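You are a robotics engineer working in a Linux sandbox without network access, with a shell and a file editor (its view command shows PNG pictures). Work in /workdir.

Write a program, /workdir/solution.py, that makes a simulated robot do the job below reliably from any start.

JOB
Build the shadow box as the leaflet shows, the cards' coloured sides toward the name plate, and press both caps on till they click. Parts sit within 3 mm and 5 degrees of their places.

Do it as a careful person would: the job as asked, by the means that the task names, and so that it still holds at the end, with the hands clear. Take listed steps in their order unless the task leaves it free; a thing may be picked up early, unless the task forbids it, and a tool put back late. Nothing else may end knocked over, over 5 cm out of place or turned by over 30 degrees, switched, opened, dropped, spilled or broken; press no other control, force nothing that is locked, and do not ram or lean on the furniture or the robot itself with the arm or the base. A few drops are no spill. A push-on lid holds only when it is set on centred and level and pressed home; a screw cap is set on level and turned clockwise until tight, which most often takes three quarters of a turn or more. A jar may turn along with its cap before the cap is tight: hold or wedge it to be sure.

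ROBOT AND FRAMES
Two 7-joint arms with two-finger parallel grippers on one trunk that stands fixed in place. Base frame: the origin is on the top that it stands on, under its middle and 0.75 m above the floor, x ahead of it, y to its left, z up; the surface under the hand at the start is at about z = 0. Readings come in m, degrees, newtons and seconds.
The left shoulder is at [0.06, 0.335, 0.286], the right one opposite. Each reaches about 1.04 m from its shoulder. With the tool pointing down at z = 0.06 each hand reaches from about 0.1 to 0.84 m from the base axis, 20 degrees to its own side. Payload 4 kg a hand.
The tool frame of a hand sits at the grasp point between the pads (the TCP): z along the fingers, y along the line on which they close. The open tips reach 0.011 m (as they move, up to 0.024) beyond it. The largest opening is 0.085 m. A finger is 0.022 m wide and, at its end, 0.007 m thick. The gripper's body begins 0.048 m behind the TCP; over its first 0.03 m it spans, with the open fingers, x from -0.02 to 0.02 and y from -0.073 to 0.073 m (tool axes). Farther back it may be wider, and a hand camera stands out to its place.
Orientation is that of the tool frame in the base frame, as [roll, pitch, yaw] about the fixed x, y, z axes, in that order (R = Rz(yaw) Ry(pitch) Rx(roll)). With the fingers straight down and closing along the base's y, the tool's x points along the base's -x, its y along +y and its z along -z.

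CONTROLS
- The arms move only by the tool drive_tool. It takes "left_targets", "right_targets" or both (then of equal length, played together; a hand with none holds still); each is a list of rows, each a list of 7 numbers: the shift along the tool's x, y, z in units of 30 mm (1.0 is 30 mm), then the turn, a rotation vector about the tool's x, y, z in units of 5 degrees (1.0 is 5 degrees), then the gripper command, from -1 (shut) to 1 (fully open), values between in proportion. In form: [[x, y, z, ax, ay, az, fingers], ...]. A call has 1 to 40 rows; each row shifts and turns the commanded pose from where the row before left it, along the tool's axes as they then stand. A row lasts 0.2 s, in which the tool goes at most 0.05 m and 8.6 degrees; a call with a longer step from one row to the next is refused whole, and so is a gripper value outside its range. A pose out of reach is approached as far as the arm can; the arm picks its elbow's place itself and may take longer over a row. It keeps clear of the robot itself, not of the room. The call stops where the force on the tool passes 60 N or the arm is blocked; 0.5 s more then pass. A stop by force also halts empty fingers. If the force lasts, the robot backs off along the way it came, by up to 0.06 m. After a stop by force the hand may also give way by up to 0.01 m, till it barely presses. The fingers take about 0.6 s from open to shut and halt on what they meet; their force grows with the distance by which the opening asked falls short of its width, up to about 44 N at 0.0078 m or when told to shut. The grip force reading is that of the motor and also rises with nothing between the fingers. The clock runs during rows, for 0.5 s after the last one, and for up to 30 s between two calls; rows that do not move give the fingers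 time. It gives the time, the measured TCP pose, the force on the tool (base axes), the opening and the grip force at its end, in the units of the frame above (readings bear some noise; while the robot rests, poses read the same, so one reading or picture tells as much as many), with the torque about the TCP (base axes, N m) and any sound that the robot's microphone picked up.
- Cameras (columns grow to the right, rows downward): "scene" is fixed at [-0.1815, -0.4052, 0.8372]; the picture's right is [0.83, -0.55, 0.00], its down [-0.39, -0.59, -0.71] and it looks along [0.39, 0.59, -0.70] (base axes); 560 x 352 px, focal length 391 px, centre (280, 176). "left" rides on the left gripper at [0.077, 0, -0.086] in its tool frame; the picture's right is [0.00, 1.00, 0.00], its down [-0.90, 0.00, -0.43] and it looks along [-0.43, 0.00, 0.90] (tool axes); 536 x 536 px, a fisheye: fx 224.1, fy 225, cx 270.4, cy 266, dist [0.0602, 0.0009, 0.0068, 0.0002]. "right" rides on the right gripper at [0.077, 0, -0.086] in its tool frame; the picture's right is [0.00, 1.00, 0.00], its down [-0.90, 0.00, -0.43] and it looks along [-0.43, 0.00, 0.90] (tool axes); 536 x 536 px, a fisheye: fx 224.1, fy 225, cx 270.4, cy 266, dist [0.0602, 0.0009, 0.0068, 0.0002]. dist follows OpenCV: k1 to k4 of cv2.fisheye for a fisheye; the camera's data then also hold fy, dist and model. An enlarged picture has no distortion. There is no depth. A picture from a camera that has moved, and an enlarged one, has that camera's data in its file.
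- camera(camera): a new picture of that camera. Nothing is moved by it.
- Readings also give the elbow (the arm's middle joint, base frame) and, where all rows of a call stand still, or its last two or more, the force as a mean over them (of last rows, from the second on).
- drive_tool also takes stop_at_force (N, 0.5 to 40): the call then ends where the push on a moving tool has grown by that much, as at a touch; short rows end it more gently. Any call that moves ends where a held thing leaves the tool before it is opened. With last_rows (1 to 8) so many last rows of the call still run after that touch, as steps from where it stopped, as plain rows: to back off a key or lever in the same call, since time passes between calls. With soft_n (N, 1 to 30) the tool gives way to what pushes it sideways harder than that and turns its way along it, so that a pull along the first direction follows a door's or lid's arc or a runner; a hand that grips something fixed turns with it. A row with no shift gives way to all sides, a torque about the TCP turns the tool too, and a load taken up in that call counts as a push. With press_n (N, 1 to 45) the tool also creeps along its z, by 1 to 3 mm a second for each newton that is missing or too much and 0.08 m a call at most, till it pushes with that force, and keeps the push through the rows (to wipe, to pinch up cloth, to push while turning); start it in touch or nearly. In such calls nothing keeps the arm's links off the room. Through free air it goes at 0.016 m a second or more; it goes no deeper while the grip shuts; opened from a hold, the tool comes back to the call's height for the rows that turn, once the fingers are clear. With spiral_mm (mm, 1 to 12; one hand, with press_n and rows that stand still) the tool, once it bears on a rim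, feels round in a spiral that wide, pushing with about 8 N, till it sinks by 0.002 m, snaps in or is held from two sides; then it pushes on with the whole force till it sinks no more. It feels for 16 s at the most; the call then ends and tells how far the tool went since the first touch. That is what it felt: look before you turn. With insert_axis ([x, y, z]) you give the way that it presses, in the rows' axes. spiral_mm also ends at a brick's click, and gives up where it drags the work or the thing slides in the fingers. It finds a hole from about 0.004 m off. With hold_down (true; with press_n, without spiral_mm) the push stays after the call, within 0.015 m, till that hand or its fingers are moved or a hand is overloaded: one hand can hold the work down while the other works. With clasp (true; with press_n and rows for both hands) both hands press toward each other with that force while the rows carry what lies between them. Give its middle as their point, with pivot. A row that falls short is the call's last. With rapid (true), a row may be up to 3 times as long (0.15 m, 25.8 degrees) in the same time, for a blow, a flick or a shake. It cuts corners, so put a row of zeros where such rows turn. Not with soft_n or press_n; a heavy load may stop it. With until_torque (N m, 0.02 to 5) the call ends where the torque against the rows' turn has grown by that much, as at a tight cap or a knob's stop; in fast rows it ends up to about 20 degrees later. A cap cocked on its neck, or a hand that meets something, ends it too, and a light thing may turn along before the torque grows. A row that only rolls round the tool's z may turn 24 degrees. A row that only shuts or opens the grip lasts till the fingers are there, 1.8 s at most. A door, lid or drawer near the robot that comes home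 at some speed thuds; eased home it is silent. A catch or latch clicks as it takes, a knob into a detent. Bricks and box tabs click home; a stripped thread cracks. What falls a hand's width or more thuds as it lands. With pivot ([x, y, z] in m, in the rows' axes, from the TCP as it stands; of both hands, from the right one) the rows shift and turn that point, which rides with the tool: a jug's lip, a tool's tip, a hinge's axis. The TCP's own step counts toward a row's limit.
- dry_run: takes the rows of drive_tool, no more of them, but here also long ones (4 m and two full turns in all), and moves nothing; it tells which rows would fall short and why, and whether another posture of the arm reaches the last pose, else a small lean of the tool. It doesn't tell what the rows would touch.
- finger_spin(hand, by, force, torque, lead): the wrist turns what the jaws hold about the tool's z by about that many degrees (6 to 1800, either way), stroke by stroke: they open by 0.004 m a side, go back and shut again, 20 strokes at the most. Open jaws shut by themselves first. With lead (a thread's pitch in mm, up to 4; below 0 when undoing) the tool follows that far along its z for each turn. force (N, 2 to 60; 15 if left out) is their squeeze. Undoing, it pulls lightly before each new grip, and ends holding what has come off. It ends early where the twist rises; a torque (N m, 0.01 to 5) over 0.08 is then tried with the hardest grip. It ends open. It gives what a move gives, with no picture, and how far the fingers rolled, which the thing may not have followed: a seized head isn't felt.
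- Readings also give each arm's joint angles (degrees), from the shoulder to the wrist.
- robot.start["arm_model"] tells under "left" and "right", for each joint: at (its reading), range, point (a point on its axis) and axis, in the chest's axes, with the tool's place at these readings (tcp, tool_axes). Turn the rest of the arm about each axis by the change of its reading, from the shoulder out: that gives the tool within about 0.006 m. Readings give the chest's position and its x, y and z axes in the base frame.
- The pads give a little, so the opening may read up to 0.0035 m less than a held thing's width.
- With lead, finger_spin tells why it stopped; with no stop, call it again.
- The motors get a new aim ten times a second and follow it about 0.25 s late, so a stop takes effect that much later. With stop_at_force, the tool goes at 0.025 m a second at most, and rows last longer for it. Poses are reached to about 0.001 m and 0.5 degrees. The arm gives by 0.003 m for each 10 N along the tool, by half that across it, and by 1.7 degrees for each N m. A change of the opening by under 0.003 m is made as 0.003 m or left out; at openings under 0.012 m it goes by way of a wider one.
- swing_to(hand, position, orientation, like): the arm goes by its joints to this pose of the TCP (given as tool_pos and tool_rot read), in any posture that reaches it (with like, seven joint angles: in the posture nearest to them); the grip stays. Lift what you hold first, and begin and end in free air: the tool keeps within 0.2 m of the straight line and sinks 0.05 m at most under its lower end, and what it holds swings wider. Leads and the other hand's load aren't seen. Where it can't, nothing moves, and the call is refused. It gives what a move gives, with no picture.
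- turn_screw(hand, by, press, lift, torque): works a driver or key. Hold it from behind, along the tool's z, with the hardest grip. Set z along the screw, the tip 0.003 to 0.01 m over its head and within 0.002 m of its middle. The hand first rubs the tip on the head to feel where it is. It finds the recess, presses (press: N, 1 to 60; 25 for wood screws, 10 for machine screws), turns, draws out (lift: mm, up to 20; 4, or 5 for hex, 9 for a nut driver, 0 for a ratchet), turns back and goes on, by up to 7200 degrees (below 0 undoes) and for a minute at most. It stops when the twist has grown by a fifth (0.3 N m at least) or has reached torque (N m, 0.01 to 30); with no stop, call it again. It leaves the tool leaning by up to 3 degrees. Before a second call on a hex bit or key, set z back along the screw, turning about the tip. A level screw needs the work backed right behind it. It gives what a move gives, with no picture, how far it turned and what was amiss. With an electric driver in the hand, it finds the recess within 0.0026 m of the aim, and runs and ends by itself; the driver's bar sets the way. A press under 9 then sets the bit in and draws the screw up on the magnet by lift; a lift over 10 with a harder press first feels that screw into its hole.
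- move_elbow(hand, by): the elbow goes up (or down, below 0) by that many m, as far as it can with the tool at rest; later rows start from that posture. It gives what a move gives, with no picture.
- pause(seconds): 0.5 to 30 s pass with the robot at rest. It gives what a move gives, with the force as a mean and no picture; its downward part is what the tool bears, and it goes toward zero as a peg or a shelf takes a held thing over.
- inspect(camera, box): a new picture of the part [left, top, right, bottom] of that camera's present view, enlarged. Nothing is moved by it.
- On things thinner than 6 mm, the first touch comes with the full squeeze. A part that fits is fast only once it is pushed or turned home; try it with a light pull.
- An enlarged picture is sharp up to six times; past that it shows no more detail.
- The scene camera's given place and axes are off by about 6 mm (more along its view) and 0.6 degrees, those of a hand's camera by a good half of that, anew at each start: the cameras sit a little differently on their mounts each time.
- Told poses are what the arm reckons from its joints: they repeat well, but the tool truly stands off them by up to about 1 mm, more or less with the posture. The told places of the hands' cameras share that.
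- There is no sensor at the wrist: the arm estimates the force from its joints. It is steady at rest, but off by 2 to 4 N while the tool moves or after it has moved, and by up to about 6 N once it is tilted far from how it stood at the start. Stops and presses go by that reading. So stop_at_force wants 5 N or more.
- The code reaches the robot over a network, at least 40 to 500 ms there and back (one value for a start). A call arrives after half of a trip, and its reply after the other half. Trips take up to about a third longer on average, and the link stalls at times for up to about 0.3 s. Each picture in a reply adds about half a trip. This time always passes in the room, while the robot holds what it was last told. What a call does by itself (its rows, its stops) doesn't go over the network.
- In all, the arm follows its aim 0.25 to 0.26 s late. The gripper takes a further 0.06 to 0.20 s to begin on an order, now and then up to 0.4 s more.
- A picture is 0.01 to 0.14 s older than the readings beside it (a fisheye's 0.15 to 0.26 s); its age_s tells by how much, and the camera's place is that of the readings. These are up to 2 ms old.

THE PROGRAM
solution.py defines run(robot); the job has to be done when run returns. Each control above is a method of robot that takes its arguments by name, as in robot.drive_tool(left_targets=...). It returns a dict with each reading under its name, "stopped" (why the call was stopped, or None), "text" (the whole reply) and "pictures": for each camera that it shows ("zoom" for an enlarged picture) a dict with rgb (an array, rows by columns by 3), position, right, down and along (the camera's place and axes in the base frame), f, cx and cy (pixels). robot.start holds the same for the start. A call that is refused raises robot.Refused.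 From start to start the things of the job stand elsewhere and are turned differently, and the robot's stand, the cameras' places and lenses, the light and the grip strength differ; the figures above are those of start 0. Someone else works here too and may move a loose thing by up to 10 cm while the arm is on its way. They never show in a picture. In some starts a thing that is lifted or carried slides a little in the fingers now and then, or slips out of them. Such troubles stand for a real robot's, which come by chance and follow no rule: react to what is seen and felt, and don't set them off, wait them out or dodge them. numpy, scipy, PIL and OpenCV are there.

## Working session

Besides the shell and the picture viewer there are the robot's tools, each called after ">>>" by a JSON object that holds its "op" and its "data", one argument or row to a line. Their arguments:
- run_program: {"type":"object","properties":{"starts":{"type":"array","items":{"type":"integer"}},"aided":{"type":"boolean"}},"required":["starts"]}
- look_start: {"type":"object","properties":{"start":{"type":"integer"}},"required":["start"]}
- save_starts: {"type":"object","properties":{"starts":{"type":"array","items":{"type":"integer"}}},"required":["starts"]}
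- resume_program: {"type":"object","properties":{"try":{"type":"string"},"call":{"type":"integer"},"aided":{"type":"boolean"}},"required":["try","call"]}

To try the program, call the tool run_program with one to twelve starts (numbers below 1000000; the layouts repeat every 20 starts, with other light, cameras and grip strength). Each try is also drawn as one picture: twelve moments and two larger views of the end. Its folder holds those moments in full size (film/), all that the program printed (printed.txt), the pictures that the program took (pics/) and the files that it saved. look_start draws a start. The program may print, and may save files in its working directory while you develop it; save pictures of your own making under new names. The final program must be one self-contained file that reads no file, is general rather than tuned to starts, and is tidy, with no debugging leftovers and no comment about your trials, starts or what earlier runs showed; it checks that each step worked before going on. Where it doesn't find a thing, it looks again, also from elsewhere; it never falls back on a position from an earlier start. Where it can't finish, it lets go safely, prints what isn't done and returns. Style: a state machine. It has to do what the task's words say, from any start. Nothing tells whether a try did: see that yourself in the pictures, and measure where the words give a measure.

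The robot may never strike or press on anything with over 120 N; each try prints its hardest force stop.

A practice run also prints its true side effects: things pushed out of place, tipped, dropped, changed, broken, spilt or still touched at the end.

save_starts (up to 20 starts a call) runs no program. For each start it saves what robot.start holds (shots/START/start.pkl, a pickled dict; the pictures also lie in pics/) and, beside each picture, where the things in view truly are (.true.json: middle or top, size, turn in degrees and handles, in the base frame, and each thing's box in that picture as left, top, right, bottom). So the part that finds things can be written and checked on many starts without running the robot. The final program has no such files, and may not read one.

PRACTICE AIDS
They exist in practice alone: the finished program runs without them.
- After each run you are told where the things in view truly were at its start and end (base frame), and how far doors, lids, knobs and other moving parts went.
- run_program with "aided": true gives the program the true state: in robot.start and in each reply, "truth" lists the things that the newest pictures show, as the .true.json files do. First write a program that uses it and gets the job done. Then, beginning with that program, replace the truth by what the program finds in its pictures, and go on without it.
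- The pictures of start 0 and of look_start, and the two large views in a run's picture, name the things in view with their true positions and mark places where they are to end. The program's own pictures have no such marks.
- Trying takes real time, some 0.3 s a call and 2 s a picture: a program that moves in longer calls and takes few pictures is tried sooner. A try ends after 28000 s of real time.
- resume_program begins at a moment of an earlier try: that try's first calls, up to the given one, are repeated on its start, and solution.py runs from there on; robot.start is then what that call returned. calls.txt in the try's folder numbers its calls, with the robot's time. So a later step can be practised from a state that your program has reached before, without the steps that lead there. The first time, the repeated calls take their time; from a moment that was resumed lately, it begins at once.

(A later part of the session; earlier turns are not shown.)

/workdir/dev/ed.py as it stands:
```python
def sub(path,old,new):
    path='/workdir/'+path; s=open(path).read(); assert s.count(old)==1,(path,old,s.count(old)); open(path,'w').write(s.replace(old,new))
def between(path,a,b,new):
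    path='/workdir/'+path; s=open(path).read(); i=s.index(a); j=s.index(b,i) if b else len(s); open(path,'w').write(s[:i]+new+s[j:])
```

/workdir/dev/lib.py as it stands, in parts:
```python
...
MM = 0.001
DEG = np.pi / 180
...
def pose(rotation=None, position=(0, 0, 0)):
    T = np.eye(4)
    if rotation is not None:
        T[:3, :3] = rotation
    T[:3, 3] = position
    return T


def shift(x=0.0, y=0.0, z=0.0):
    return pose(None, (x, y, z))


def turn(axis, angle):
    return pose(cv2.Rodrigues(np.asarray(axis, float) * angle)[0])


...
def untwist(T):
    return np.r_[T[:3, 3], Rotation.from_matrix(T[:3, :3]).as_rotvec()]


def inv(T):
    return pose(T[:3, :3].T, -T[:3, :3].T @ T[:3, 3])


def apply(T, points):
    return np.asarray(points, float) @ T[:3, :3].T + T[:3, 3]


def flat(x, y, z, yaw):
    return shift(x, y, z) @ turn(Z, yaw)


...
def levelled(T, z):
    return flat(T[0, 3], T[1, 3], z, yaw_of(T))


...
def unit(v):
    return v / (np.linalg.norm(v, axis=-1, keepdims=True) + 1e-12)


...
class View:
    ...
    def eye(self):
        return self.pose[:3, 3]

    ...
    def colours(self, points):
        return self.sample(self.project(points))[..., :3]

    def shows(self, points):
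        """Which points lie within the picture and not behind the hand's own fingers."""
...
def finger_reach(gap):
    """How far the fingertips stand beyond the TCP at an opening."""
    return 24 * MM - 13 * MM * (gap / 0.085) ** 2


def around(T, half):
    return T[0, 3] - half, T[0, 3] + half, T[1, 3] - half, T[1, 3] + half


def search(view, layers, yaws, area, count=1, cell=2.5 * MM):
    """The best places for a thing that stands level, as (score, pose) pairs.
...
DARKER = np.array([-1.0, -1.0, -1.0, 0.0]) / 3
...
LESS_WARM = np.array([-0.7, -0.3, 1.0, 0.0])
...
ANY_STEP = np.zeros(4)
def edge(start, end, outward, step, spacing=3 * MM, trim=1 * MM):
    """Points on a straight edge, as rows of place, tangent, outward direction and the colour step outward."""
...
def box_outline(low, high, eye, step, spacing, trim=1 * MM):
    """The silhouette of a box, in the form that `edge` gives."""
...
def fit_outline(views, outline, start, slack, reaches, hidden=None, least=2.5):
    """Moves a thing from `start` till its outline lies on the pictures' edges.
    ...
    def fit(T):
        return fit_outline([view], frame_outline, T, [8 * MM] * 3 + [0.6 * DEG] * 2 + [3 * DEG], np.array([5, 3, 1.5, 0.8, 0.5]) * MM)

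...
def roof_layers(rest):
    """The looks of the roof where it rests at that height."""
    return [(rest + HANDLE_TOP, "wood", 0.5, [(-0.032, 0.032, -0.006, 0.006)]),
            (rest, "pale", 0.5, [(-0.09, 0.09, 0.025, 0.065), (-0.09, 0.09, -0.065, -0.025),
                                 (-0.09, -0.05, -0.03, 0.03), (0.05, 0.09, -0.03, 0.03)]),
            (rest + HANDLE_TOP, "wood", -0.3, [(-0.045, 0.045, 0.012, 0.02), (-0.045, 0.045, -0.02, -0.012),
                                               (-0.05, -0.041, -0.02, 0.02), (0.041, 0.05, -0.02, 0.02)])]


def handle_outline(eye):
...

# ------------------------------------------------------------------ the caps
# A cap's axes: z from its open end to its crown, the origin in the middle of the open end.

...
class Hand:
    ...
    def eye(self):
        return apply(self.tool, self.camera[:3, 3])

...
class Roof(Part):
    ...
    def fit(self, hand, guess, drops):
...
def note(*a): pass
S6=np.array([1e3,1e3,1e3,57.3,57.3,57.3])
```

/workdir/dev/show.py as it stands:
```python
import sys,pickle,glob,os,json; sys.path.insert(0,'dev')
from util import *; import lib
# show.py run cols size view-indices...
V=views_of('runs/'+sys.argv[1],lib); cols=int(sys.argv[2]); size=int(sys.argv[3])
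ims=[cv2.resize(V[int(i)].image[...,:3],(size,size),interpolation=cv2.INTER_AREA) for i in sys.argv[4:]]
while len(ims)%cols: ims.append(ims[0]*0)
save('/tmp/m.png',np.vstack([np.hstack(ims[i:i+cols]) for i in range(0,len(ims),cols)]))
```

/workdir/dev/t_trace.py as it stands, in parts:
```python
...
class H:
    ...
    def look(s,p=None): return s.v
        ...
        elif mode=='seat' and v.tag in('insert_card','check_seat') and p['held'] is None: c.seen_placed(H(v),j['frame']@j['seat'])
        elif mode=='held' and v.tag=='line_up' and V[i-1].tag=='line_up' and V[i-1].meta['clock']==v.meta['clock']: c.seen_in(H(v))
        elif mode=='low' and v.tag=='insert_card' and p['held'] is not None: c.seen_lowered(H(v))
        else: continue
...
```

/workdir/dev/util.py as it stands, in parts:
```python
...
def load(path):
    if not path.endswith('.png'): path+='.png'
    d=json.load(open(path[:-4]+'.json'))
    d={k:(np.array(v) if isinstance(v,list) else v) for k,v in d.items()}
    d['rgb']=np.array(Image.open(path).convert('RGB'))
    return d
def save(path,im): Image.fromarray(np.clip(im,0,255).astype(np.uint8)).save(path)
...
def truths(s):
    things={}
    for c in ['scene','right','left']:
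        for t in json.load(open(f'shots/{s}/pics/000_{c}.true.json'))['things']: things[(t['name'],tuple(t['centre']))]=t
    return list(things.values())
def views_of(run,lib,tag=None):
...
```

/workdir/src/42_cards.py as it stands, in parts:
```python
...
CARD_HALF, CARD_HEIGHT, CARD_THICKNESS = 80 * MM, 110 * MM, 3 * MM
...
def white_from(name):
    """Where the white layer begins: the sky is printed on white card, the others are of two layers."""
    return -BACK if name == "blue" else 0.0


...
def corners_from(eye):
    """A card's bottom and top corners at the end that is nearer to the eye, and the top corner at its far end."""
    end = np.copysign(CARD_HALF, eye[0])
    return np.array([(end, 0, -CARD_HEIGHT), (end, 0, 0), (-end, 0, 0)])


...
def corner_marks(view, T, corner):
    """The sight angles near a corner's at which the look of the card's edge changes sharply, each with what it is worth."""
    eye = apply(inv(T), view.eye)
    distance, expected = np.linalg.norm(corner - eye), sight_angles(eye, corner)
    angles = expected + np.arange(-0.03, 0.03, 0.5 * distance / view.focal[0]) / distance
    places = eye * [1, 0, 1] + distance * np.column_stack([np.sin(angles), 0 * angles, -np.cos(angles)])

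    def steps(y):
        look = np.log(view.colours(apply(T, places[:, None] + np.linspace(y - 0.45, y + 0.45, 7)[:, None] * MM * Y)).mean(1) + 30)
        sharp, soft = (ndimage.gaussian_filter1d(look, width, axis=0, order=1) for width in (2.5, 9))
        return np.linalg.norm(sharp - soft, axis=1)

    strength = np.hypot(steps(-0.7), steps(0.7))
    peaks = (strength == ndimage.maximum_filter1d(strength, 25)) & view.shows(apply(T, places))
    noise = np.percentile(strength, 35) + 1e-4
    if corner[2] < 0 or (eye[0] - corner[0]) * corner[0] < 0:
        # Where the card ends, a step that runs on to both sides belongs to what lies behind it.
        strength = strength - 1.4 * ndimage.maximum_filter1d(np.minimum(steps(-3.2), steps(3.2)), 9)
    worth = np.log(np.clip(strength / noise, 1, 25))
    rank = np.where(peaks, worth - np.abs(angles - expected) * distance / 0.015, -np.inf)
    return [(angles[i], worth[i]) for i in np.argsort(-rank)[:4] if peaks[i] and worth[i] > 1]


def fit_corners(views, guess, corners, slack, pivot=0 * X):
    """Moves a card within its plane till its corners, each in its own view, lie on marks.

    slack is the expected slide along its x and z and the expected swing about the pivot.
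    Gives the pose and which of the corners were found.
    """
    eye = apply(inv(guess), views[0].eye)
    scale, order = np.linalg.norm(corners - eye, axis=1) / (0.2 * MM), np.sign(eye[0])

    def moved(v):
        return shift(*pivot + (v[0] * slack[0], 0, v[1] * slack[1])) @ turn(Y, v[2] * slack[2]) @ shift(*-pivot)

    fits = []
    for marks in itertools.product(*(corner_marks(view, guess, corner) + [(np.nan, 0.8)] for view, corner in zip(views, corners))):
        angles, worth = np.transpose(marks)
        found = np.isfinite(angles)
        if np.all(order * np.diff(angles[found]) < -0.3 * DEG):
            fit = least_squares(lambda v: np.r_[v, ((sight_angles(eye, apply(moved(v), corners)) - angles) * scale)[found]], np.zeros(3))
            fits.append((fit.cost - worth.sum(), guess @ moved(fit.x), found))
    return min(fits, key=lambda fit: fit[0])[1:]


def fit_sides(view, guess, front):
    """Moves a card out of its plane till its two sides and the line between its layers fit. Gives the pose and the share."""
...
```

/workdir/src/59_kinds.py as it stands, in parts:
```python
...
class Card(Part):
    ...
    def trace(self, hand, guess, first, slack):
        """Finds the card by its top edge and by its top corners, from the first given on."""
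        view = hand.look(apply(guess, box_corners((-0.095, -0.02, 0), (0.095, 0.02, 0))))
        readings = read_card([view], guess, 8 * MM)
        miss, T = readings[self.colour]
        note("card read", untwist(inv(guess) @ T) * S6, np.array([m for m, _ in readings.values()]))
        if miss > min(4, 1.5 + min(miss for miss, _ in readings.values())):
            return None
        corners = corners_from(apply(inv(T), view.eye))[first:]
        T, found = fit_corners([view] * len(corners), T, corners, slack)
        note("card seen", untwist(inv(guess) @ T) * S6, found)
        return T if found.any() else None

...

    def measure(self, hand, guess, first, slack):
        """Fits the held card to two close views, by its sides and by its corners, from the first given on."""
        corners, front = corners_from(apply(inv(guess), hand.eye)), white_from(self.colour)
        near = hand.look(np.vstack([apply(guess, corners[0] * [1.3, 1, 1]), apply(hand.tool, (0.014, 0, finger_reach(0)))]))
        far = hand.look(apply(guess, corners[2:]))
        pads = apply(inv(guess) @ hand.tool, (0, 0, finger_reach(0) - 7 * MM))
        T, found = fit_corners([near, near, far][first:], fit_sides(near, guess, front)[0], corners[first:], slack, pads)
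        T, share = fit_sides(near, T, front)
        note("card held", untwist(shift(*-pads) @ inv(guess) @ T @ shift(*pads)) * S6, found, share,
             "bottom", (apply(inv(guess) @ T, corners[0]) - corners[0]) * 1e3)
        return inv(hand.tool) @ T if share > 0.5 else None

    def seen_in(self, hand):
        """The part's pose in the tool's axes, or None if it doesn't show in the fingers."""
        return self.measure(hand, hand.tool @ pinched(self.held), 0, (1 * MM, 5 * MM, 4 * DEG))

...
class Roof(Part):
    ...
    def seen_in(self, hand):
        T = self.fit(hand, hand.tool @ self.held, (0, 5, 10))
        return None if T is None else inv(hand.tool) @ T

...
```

View /tmp/m.png

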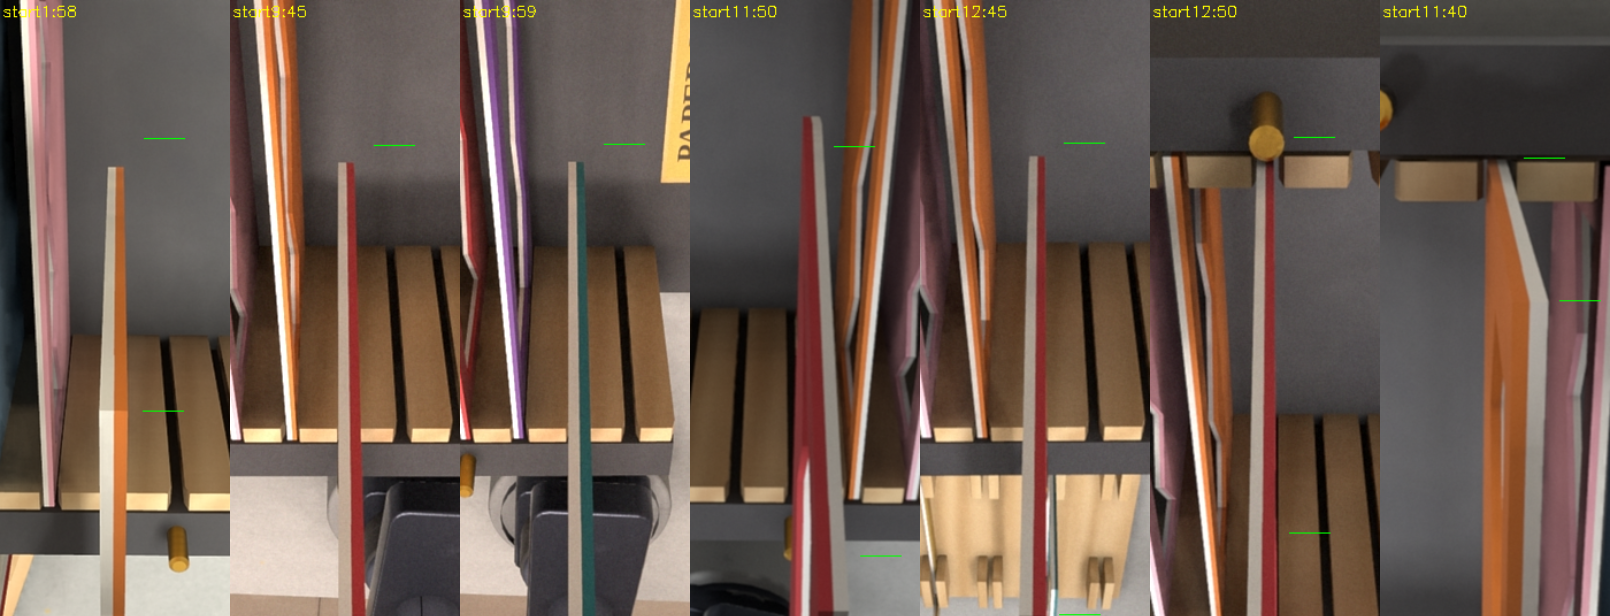

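```bash
cd /workdir && cat > /tmp/e.py <<'E'
import sys; sys.path.insert(0,'dev')
from ed import *
f='src/42_cards.py'
sub(f,'''    places = eye * [1, 0, 1] + distance * np.column_stack([np.sin(angles), 0 * angles, -np.cos(angles)])
''','''    rays = np.column_stack([np.sin(angles), 0 * angles, -np.cos(angles)])
    to_top = eye[2] / np.maximum(-rays[:, 2], 0.05)
    to_end = (abs(eye[0]) - CARD_HALF) / np.maximum(-np.sign(eye[0]) * rays[:, 0], 1e-3)
    depths = np.maximum(to_top, np.minimum(to_end, np.linalg.norm(corners_from(eye)[0] - eye)))
    places = eye * [1, 0, 1] + depths[:, None] * rays
''')
sub(f,'''def fit_corners(views, guess, corners, slack, pivot=0 * X):
    """Moves a card within its plane till its corners, each in its own view, lie on marks.''','''def fit_corners(view, guess, corners, slack, pivot=0 * X):
    """Moves a card within its plane till its corners lie on marks.''')
sub(f,'apply(inv(guess), views[0].eye)\n    scale','apply(inv(guess), view.eye)\n    scale')
sub(f,'for view, corner in zip(views, corners))):','for corner in corners)):')
f='src/59_kinds.py'
sub(f,'fit_corners([view] * len(corners), T,','fit_corners(view, T,')
between(f,'    def measure(self','    def seen_in(self','''    def measure(self, hand, guess, first, slack):
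        """Fits the held card to a close view, by its sides and by the corners of its near end, from the first given on."""
        corners, front = corners_from(apply(inv(guess), hand.eye))[:2], white_from(self.colour)
        view = hand.look(apply(guess, corners * [[1.3, 1, 1], [0.85, 1, 1]] + [0 * Z, 12 * MM * Z]))
        T, share = fit_sides(view, guess, front)
        for _ in range(2):
            pads = apply(inv(T) @ hand.tool, (0, 0, finger_reach(0) - 7 * MM))
            T, found = fit_corners(view, T, corners[first:], slack, pads)
            T, share = fit_sides(view, T, front)
        note("card held", untwist(shift(*-pads) @ inv(guess) @ T @ shift(*pads)) * S6, found, share,
             "bottom", (apply(inv(guess) @ T, corners[0]) - corners[0]) * 1e3)
        return inv(hand.tool) @ T if share > 0.4 else None

''')
sub(f,'0, (1 * MM, 5 * MM, 4 * DEG))','0, (0.5 * MM, 5 * MM, 4 * DEG))')
E
cat dev/ed.py; python /tmp/e.py && dev/mklib.sh && cat dev/mklib.sh && python - <<'E'
import re
s=open('/workdir/dev/t_trace.py').read()
s=s.replace("""elif mode=='held' and v.tag=='line_up' and V[i-1].tag=='line_up' and V[i-1].meta['clock']==v.meta['clock']""","""elif mode=='held' and v.tag=='line_up' and V[i-1].tag=='line_up' and V[i-2].meta['clock']!=v.meta['clock']""")
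s=s.replace("""elif mode=='low' and v.tag=='insert_card' and p['held'] is not None""","""elif mode=='low' and v.tag=='insert_card' and p['held'] is not None and V[i-1].tag!=v.tag""")
open('/workdir/dev/t_trace.py','w').write(s)
E
python dev/t_trace.py held runs/017_start{1,9,11,12,19} | sed -E 's/(\.[0-9]{2})[0-9]+/\1/g'
```

```text
def sub(path,old,new):
    path='/workdir/'+path; s=open(path).read(); assert s.count(old)==1,(path,old,s.count(old)); open(path,'w').write(s.replace(old,new))
def between(path,a,b,new):
    path='/workdir/'+path; s=open(path).read(); i=s.index(a); j=s.index(b,i) if b else len(s); open(path,'w').write(s[:i]+new+s[j:])
cd /workdir; (cat src/[0-9]*.py; echo "def note(*a): pass"; echo "S6=np.array([1e3,1e3,1e3,57.3,57.3,57.3])") > dev/lib.py
017_start1 25 blue l0 held [-0.1 0.2 1.6 0.  0.8 -0. ] [TT] 0.99 bottom [-1.6 0.1 0.8]
017_start1 32 pink l0 held [-0.1 0.2 1.1 -0.1 0.8 -0. ] [TT] 0.99 bottom [-1.5 0.  0.3]
017_start1 48 oran l0 held [-0.1 0.1 -2.1 -0. -7.  0. ] [TT] 1.0 bottom [12.3 0.1 5. ]
017_start1 53 oran l10 held [-0.2 0.1 2.8 -0.  3.1 0. ] [TT] 0.98 bottom [-6.  0.1 0.1]
017_start1 58 oran l9 held [-0.2 0.1 2.4 0.  2.8 -0. ] [TT] 0.97 bottom [-5.4 0.1 -0. ]
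017_start1 65 red l10 held [-0.1 0.2 1.3 -0.  1.3 -0.1] [TT] 0.96 bottom [-2.3 0.1 -0.2]
017_start1 72 purp l0 held [-0.1 0.2 1.3 -0.  0.7 -0.1] [TT] 1.0 bottom [-1.4 0.1 0.6]
017_start1 74 purp l0 held [-0.  0.1 -1.6 -0. -3.8 -0. ] [TT] 1.0 bottom [6.8 0.1 2. ]
017_start1 75 purp l0 held [-0.  0.2 -1.6 0. -3.9 -0. ] [TT] 1.0 bottom [6.9 0.1 2.1]
017_start1 82 teal l0 held [-0.  0.2 0.3 -0.  0.7 -0. ] [TT] 1.0 bottom [-1.3 0.1 -0.3]
017_start1 89 gold l1 held [-0.  0.2 0.5 -0.  0.8 -0.1] [TT] 1.0 bottom [-1.4 0.1 -0.2]
017_start9 24 blue l0 held [-0.1 -0.  1.3 -0.1 0.6 0. ] [TT] 1.0 bottom [-1.2 -0.1 0.8]
017_start9 31 pink l27 held [-0.1 0.1 1.4 0.  0.8 -0. ] [TT] 0.92 bottom [-1.4 0.  0.2]
017_start9 38 oran l0 held [-0.1 -0.  1. -0.  0.6 0. ] [TT] 0.99 bottom [-1.1 -0.1 0.5]
017_start9 45 red l27 held [ 0.3 -0. -0.3 -0.  2.5 0. ] [TT] 0.94 bottom [-4.4 -0. -2.1]
017_start9 52 purp l0 held [-0.  0.  0.7 -0.  0.5 0. ] [TT] 1.0 bottom [-1. -0.  0.2]
017_start9 59 teal l27 held [ 0. -0. -1.1 0.  2.6 0. ] [TT] 1.0 bottom [-4.7 0. -2.8]
017_start9 66 gold l0 held [-0.2 0.  3. -0.  0.7 0. ] [TT] 1.0 bottom [-1.3 -0.  2.4]
017_start11 24 blue l0 held [ 0. -0.5 0.1 0.2 -0.4 -0.4] [TT] 0.79 bottom [ 0.7 0.2 -0.3]
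017_start11 31 pink l27 held [ 0.1 -0.3 1.6 0.4 -0.6 -0.2] [TT] 0.83 bottom [1.1 0.6 0.7]
017_start11 38 oran l1 held [ 0. -0.3 0.5 0.2 -0.5 -0.2] [TT] 0.98 bottom [0.9 0.1 0.1]
017_start11 45 red l27 held [ 0. -0.2 0.8 0.2 -1.7 -0.3] [T F] 0.81 bottom [ 3.  0.4 -0.3]
017_start11 50 red l21 held [-0.3 -0.3 3.9 0.3 4.5 -0.3] [TT] 0.95 bottom [-8.  0.5 7.4]
017_start11 52 red l21 held [-0.3 -0.2 3.9 0.3 4.5 -0.2] [TT] 0.92 bottom [-8.1 0.5 7.4]
017_start11 53 red l21 held [-0.3 -0.3 3.9 0.3 4.5 -0.3] [TT] 0.97 bottom [-8.  0.5 7.4]
017_start11 55 red l18 held [-0.4 -0.2 3.  0.2 7.6 -0.1] [TT] 0.89 bottom [-13.2  0.3  9.2]
017_start11 56 red l18 held [ 0.9 -0.2 -0.3 0.2 7. -0.3] [TT] 0.91 bottom [-11.9  0.5  5.4]
017_start11 58 red l18 held [-0.4 -0.2 3.  0.3 7.5 -0.2] [TT] 0.83 bottom [-13.2  0.4  9.2]
017_start11 59 red l18 held [ 0.4 -0.2 -5.2 0.3 5.8 -0.3] [T F] 0.85 bottom [-10.2  0.7 -0.7]
017_start11 61 red l18 held [-0.4 -0.2 3.1 0.3 7.5 -0.2] [TT] 0.92 bottom [-13.  0.5  9.2]
017_start11 62 red l18 held [ 0.2 -0.1 -6.2 0.4 5.5 -0.3] [TT] 0.83 bottom [-9.9 0.8 -1.9]
017_start11 64 red l18 held [-0.4 -0.1 3.1 0.3 7.5 -0.1] [TT] 0.84 bottom [-13.1  0.5  9.2]
017_start11 65 red l18 held [ 0.7 -0.2 -2.  0.3 6.5 -0.3] [TT] 0.87 bottom [-11.3  0.6  3.2]
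017_start11 67 red l18 held [-0.4 -0.2 3.1 0.3 7.5 -0.2] [TT] 0.86 bottom [-13.1  0.5  9.2]
017_start11 68 red l18 held [ 0.2 -0.2 -2.8 0.3 6.3 -0.3] [TT] 0.85 bottom [-11.1  0.7  2.2]
017_start12 24 blue l0 held [ 0.1 0.  1. -0.1 -0.5 -0.1] [TT] 1.0 bottom [0.9 0. 0.5]
017_start12 31 pink l27 held [-0. -0.  0.5 -0.  0.5 -0.1] [TT] 0.91 bottom [-1. -0.3 -0.3]
017_start12 38 oran l1 held [-0. -0.1 -0.  0.1 0.4 -0. ] [TT] 1.0 bottom [-0.7 0. -0.4]
017_start12 45 red l28 held [ 0.1 0.1 -2.5 0.  2.6 -0.3] [TT] 0.89 bottom [-4.7 -0.1 -4.3]
017_start12 47 red l25 held [ 0.  0.2 -1.7 -0.2 -0.2 -0.2] [TT] 0.86 bottom [ 0.4 -0.3 -1.5]
017_start12 48 red l25 held [ 0.  0.1 -0.4 -0.1 -0.6 -0.1] [TT] 0.78 bottom [ 1.1 -0.3 -0. ]
017_start12 53 red l23 held [ 0.  0.2 -0.4 -0.  1.2 -0.3] [TT] 0.71 bottom [-2.3 -0. -1.2]
017_start12 58 red l22 held [-0.1 0.1 2.5 -0.1 -2.6 -0.3] [TT] 0.66 bottom [ 5. -0.2 4.5]
017_start12 63 red l25 held [ 0.  0.  0.8 -0.1 -1.5 -0.1] [TT] 0.69 bottom [ 2.8 -0.2 1.8]
017_start12 65 red l26 held [-0. -0.1 -1.4 -0.1 -2.6 0. ] [TT] 0.75 bottom [ 5.1 -0.2 0.6]
017_start12 66 red l26 held [ 0. -0.  0.2 -0.1 -3. -0. ] [TT] 0.71 bottom [ 5.9 -0.2 2.5]
017_start12 71 red l24 held [-0.1 0.1 -2.7 0. -2.8 -0.1] [TT] 0.70 bottom [ 5.5 0.1 -0.6]
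017_start12 73 red l28 held [-0. -0. -3.6 -0.1 -1.2 -0.1] [TT] 0.70 bottom [ 2.4 -0.3 -2.7]
017_start12 74 red l28 held [-0. -0. -1.1 -0.1 -2. -0. ] [TT] 0.64 bottom [ 3.9 -0.2 0.4]
017_start19 24 blue l1 held [-0.  0.1 -0.1 -0.1 1.  0.2] [TT] 1.0 bottom [-1.8 -0.3 0.8]
017_start19 31 pink l27 held [ 0.1 0.2 1.6 0.1 -0.9 0.1] [TT] 0.80 bottom [1.6 0.2 0.2]
017_start19 38 oran l0 held [-0.  0.1 0.1 -0.1 2.1 0.2] [TT] 1.0 bottom [-3.7 -0.2 2.1]
017_start19 45 red l27 held [-0. -0. -1.  0.1 -2.6 -0.1] [TT] 1.0 bottom [ 4.6 0.2 -2.7]
017_start19 52 purp l0 held [ 0.1 0.1 2.2 -0.1 -0.5 0.2] [TT] 1.0 bottom [ 0.9 -0.2 1.8]
017_start19 59 teal l27 held [ 0.1 0.1 2.  0.1 -1.  0. ] [TT] 0.92 bottom [1.8 0.3 0.5]
017_start19 66 gold l0 held [ 0.  0.1 0.6 -0.1 -0.6 0.2] [TT] 1.0 bottom [ 1. -0.3 0.1]
```

```bash
cd /workdir && cat > /tmp/t.py <<'E'
import sys; sys.path.insert(0,'dev')
from util import *
import lib
from lib import *
import glob
for f in sorted(glob.glob('runs/*/pics/*zoom*.json')):
    d=json.load(open(f))
    if abs(d['position'][2]-0.837)<0.05 and d['position'][0]<0: print(f)
V=views_of('runs/017_start9',lib)
print([(i,v.tag) for i,v in enumerate(V)][:24])
E
python /tmp/t.py | tail -12; python dev/show.py 017_start9 2 700 13 14
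```

```text
[(0, 'find_frame'), (1, 'find_frame'), (2, 'calibrate'), (3, 'calibrate'), (4, 'calibrate'), (5, 'calibrate'), (6, 'calibrate'), (7, 'calibrate'), (8, 'calibrate'), (9, 'calibrate'), (10, 'find_cards'), (11, 'find_cards'), (12, 'find_cards'), (13, 'find_cards'), (14, 'find_cards'), (15, 'find_cards'), (16, 'find_cards'), (17, 'find_cards'), (18, 'find_cards'), (19, 'find_cards'), (20, 'find_cards'), (21, 'find_cards'), (22, 'pick'), (23, 'line_up')]
```

View /tmp/m.png

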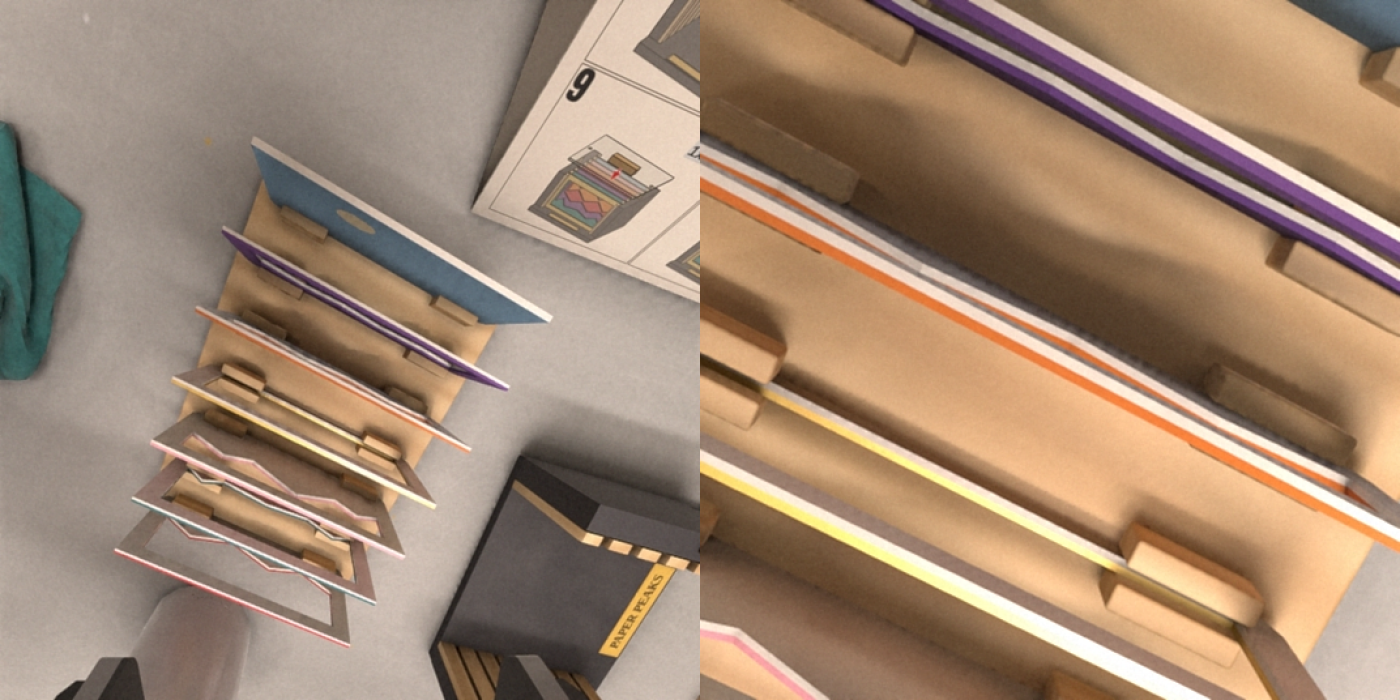

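```bash
cd /workdir && cat > /tmp/e.py <<'E'
import sys; sys.path.insert(0,'dev')
from ed import *
f='src/45_parts.py'
sub(f,'''# ------------------------------------------------------------------ the caps
''','''# ------------------------------------------------------------------ the board that the roof and the caps come on
# Its axes: y along its two rails, the origin on the table under its middle.

BOARD_TOP, RAIL_TOP = 8 * MM, 16 * MM
BOARD_LAYERS = [(BOARD_TOP, "wood", 1.0, [(-0.1, 0.1, -0.1, 0.1)]),
                (BOARD_TOP, "wood", -0.5, [(-0.13, 0.13, 0.115, 0.13), (-0.13, 0.13, -0.13, -0.115),
                                           (0.115, 0.13, -0.13, 0.13), (-0.13, -0.115, -0.13, 0.13)])]


def rim(x0, x1, y0, y1, z, step):
    """The four edges of a level rectangle."""
    corners = np.array([(x0, y0, z), (x1, y0, z), (x1, y1, z), (x0, y1, z)])
    return [edge(a, b, np.cross(unit(b - a), Z), step, 4 * MM) for a, b in zip(corners, np.roll(corners, -1, 0))]


BOARD_EDGES = np.vstack(rim(-0.105, 0.105, -0.11, 0.11, BOARD_TOP, ANY_STEP) + rim(-0.064, -0.056, -0.04, 0.09, RAIL_TOP, ANY_STEP) +
                        rim(0.056, 0.064, -0.04, 0.09, RAIL_TOP, ANY_STEP))


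def lock_board(view, near):
    """The pose of the board that lies under or beside a pose. None where no board fits."""
    guess = search(view, BOARD_LAYERS, np.arange(0, 90, 2) * DEG, around(near, 0.3), cell=3 * MM)[0][1]
    fits = [fit_outline([view], lambda _: BOARD_EDGES, guess @ turn(Z, quarter * np.pi / 2), [6 * MM, 6 * MM, 0, 0, 0, 3 * DEG],
                        np.array([8, 5, 3, 1.5]) * MM, least=1.5) for quarter in range(4)]
    T, share = max(fits, key=lambda fit: fit[1])
    note('board', [round(float(f[1]), 2) for f in fits], untwist(T) * S6)
    return T if share > 0.55 else None


# ------------------------------------------------------------------ the caps
''')
sub(f,'''-0.02, 0.02)])]
BOARD_TOP = 8 * MM
''','''-0.02, 0.02)])]
''')
E
python /tmp/e.py && dev/mklib.sh && cat > dev/t_board.py <<'E'
import sys,glob,os; sys.path.insert(0,'dev')
from util import *
import lib
from lib import *
np.set_printoptions(suppress=True,linewidth=200,precision=1)
OUT=[]; lib.note=lambda *a: OUT.append(a)
for run in sys.argv[1:]:
    s=int(run.split('start')[1])%20; B=[t for t in truths(s) if t['name']=='roof board']
    if not B or not os.path.exists(run+'/views.pkl'): continue
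    Tb=flat(*B[0]['centre'][:2],0,B[0]['yaw']*DEG)
    try: V=views_of(run,lib)
    except Exception as e: continue
    for i,v in enumerate(V):
        if v.tag=='find_caps' and V[i-1].tag!=v.tag:
            T=lock_board(v,Tb@shift(0.08,-0.08)); print(run[5:],i,round(v.focal[0]),OUT[-1][1],None if T is None else untwist(inv(Tb)@T)*S6)
E
python dev/t_board.py runs/01[3-7]_*
```

```text
015_start0 55 422 [0.25, 0.67, 0.47, 0.75] [-0.2 -1.7  0.   0.   0.   0.3]
015_start12 69 420 [0.42, 0.42, 0.29, 0.5] None
015_start5 62 402 [0.77, 0.49, 0.88, 0.54] [-0.8  0.2  0.   0.   0.   0. ]
017_start1 105 422 [0.35, 0.57, 0.32, 0.69] [ 0.1 -0.   0.   0.   0.  -1.3]
017_start18 78 445 [0.51, 0.63, 0.48, 0.62] [   0.7   -2.1    0.    -0.    -0.  -179.7]
017_start19 78 447 [0.6, 0.31, 0.73, 0.24] [-0.1 -0.5  0.   0.   0.  -0.2]
017_start19 87 350 [0.63, 0.44, 0.76, 0.44] [-0.4  1.5  0.   0.   0.  -0. ]
017_start6 79 365 [0.47, 0.63, 0.47, 0.73] [-0.4 -0.9  0.   0.   0.  -0. ]
017_start6 88 421 [0.35, 0.48, 0.35, 0.65] [ 3.6 -0.1  0.   0.   0.   0.6]
017_start8 96 366 [0.29, 0.6, 0.44, 0.74] [-0.3  0.9  0.   0.   0.   0.7]
017_start9 78 402 [0.25, 0.5, 0.44, 0.62] [-0.9  1.4  0.   0.   0.   0. ]
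```

```bash
cd /workdir && cat > /tmp/t.py <<'E'
import sys; sys.path.insert(0,'dev')
from util import *
import lib
from lib import *
ims=[]
for run,i in (('015_start12',69),('017_start18',78),('017_start9',78),('017_start6',88)):
    v=views_of('runs/'+run,lib)[i]; B=[t for t in truths(int(run.split('start')[1])) if t['name']=='roof board']
    Tb=flat(*B[0]['centre'][:2],0,B[0]['yaw']*DEG); xs=np.arange(-135,135,0.7)*MM
    pts=apply(Tb,np.dstack([*np.meshgrid(xs,xs[::-1]),np.full((len(xs),)*2,12*MM)]))
    ims.append(v.colours(pts)*(0.5+0.5*v.shows(pts))[...,None])
save('/tmp/m.png',np.hstack(ims))
E
python /tmp/t.py
```

```text
(no output)
```

View /tmp/m.png

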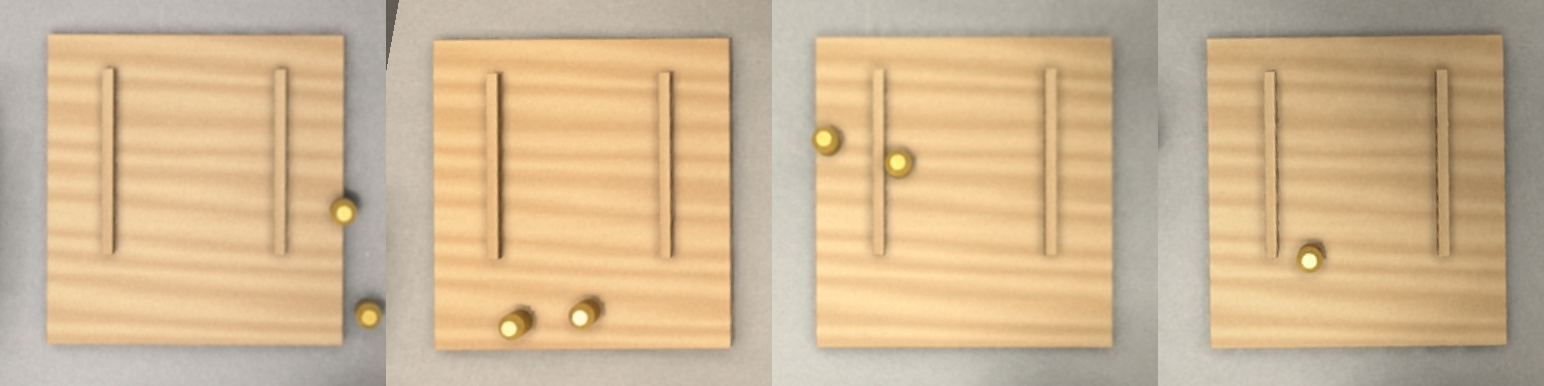

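```bash
cd /workdir && cat > /tmp/e.py <<'E'
import sys; sys.path.insert(0,'dev')
from ed import *
f='src/45_parts.py'
between(f,'def rim(','# ------------------------------------------------------------------ the caps','''RAIL_EDGES = np.vstack([edge((x + side * 0.004, -0.045, RAIL_TOP), (x + side * 0.004, 0.085, RAIL_TOP), side * X, DARKER)
                        for x in (-0.06, 0.06) for side in (-1, 1)])


def board_outline(eye):
    plate = box_outline((-0.105, -0.11, 0), (0.105, 0.11, BOARD_TOP), eye, LESS_WARM, 6 * MM)
    return np.vstack([plate[np.abs(plate[:, 5]) < 0.5], RAIL_EDGES])


def lock_board(view, near):
    """The pose of the board that lies under or beside a pose. None where no board fits."""
    guess = search(view, BOARD_LAYERS, np.arange(0, 90, 2) * DEG, around(near, 0.3), cell=3 * MM)[0][1]
    fits = [fit_outline([view], board_outline, guess @ turn(Z, quarter * np.pi / 2), [6 * MM, 6 * MM, 2 * MM, 0, 0, 3 * DEG],
                        np.array([8, 5, 3, 2]) * MM, least=1.2) for quarter in range(4)]
    T, share = max(fits, key=lambda fit: fit[1])
    note('board', [round(float(f[1]), 2) for f in fits], untwist(T) * S6)
    return levelled(T, 0) if share > 0.55 else None


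''')
sub(f,'''(-0.13, -0.115, -0.13, 0.13)])]


RAIL''','''(-0.13, -0.115, -0.13, 0.13)])]
RAIL''')
E
python /tmp/e.py && dev/mklib.sh && python dev/t_board.py runs/01[3-7]_*
```

```text
015_start0 55 422 [0.41, 0.75, 0.24, 0.89] [-0.8 -1.   0.   0.   0.   0.2]
015_start12 69 420 [0.22, 0.73, 0.41, 0.87] [ 0.5  1.6  0.   0.   0.  -0.2]
015_start5 62 402 [0.82, 0.2, 0.96, 0.29] [-0.8 -0.   0.   0.   0.   0. ]
017_start1 105 422 [0.29, 0.71, 0.29, 0.85] [ 0.2  0.   0.   0.   0.  -1. ]
017_start18 78 445 [0.41, 0.73, 0.26, 0.88] [-0.  -1.4  0.   0.   0.   0.3]
017_start19 78 447 [0.72, 0.26, 0.85, 0.4] [-0.6  0.1  0.   0.   0.  -0.1]
017_start19 87 350 [0.67, 0.37, 0.83, 0.31] [-1.2  1.   0.   0.   0.  -0.1]
017_start6 79 365 [0.38, 0.77, 0.23, 0.92] [-0.2 -0.5  0.   0.   0.  -0. ]
017_start6 88 421 [0.24, 0.82, 0.23, 0.97] [3.9 0.2 0.  0.  0.  0.7]
017_start8 96 366 [0.4, 0.72, 0.26, 0.85] [-0.4  0.4  0.   0.   0.   0.6]
017_start9 78 402 [0.23, 0.74, 0.25, 0.89] [-0.6  0.9  0.   0.   0.   0. ]
```

```bash
cd /workdir && grep -h -B1 "cap shares" runs/01[3-7]_*/log.txt | grep -v "^--" | paste - - | sed -E 's/ +/ /g; s/array//g' | awk -F'[(,]' '{print $2}' | tr '\n' ' '; echo; grep -h "cap shares" runs/01[3-7]_*/log.txt | awk -F'[[,]' '{print $2}' | tr '\n' ' '; echo; grep -h -A2 "^pick .* cap" runs/01[3-7]_*/log.txt | grep "^cap" | sed -E 's/ +/ /g; s/(\.[0-9]{2})[0-9]+/\1/g'; grep -h -A2 "^find_caps first" runs/01[5-7]_*/log.txt | grep search | sed -E 's/ +/ /g; s/array//g' | cut -c1-110
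```

```text
0.8 0.92 0.77 0.72 0.75 0.61 0.75 0.7 0.71 0.84 0.89 0.91 0.13 0.06 0.05 0.33 0.05 0.34 0.06 0.33 0.05 0.33 0.06 0.33 0.92 0.92 0.93 0.94 0.57 0.7 0.67 
0.89 0.93 0.96 0.93 0.86 0.91 0.86 0.88 0.88 0.99 0.91 0.91 0.43 0.66 0.24 0.57 0.43 0.56 0.29 0.57 0.24 0.56 0.25 0.6 0.71 1.0 0.96 0.95 0.9 0.84 0.91 
cap [ 1.34 0.11 -0.93 0.54 0.19 -0. ] 0.91
cap [ 0.98 -0.1 1.2 -0.43 -0.67 0. ] 0.97
cap [-0.74 -0.25 3.67 -0.38 -0.21 -0. ] 0.99
cap [-0.89 1.33 -4.14 2.68 1.06 0. ] 0.88
cap [-0.35 0.81 -1.14 0.43 0.65 0. ] 0.87
cap [-0.09 -0.14 2.11 -1. -0.48 0. ] 0.98
cap [ 0.06 0.26 1.4 0.2 -0.14 0. ] 1.0
cap [ 0.05 0.32 -1.06 0.6 0.57 0. ] 0.98
cap [-0.02 -0.21 1.94 -0.56 -0.59 -0. ] 0.8
cap [ 0.39 -0.3 3.8 -1.6 -0.83 -0. ] 1.0
cap [-0.03 0.2 1.82 -0.19 -0.56 -0. ] 1.0
cap [ 0.52 -0.6 1.7 -0.85 -0.28 0. ] 0.63
cap [-0.28 -0.08 5.57 -0.19 1.13 0. ] 1.0
cap [-0.65 -5.52 1.31 -0.04 -0.31 -0. ] 0.11
cap [ 0.56 0.11 2.58 -0.13 -1.39 0. ] 0.93
cap [ 0.67 0.26 1.44 0.08 -0.02 0. ] 0.8
cap [ 0.68 4.26 -0.45 -1.61 0.3 0. ] 0.69
cap [ 0.81 -2.25 0.35 1.42 -0.32 -0. ] 0.66
cap [ 0.55 -0.23 1.65 0.31 -0.2 0. ] 0.83
cap [ 0.43 -0.57 -0.01 0.2 0.39 0. ] 0.99
 search (0.54, ([ 233., -219.]), 0) (0.52, ([ 219.5, -181.5]), 0) (0.21, ([57.5, 37.5]), 0) (0.2, ([585.5, -51
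 search (0.7, ([ 176. , -331.5]), 0) (0.69, ([ 246.5, -309. ]), 0) (0.2, ([57.5, 39. ]), 0) (0.2, ([191., 42.]
 search (0.91, ([ 215. , -331.5]), 0) (0.58, ([ 218. , -238.5]), 0) (0.2, ([ 591.5, -318. ]), 0) (0.2, ([ 57.5
 search (0.9, ([ 410., -237.]), 0) (0.74, ([ 362. , -220.5]), 0) (0.3, ([570.5, -79.5]), 0) (0.2, ([ 591.5, -1
 search (0.65, ([179., -93.]), 0) (0.55, ([ 188., -141.]), 0) (0.2, ([ 57.5, -592.5]), 0) (0.19, ([ 96.5, -97.
 search (0.93, ([326., -51.]), 0) (0.75, ([263., -84.]), 0) (0.22, ([261.5, -69. ]), 0) (0.19, ([122., -90.]),
 search (0.66, ([ 290. , -238.5]), 0) (0.48, ([ 215. , -247.5]), 0) (0.2, ([ 167. , -592.5]), 0) (0.19, ([ 57.
 search (0.85, ([ 173. , -382.5]), 0) (0.38, ([ 195.5, -210. ]), 0) (0.2, ([ 57.5, -40.5]), 0) (0.19, ([591.5,
 search (0.78, ([ 269., -204.]), 0) (0.76, ([ 279.5, -153. ]), 0) (0.56, ([257., -21.]), 0) (0.47, ([150.5, 3.
```

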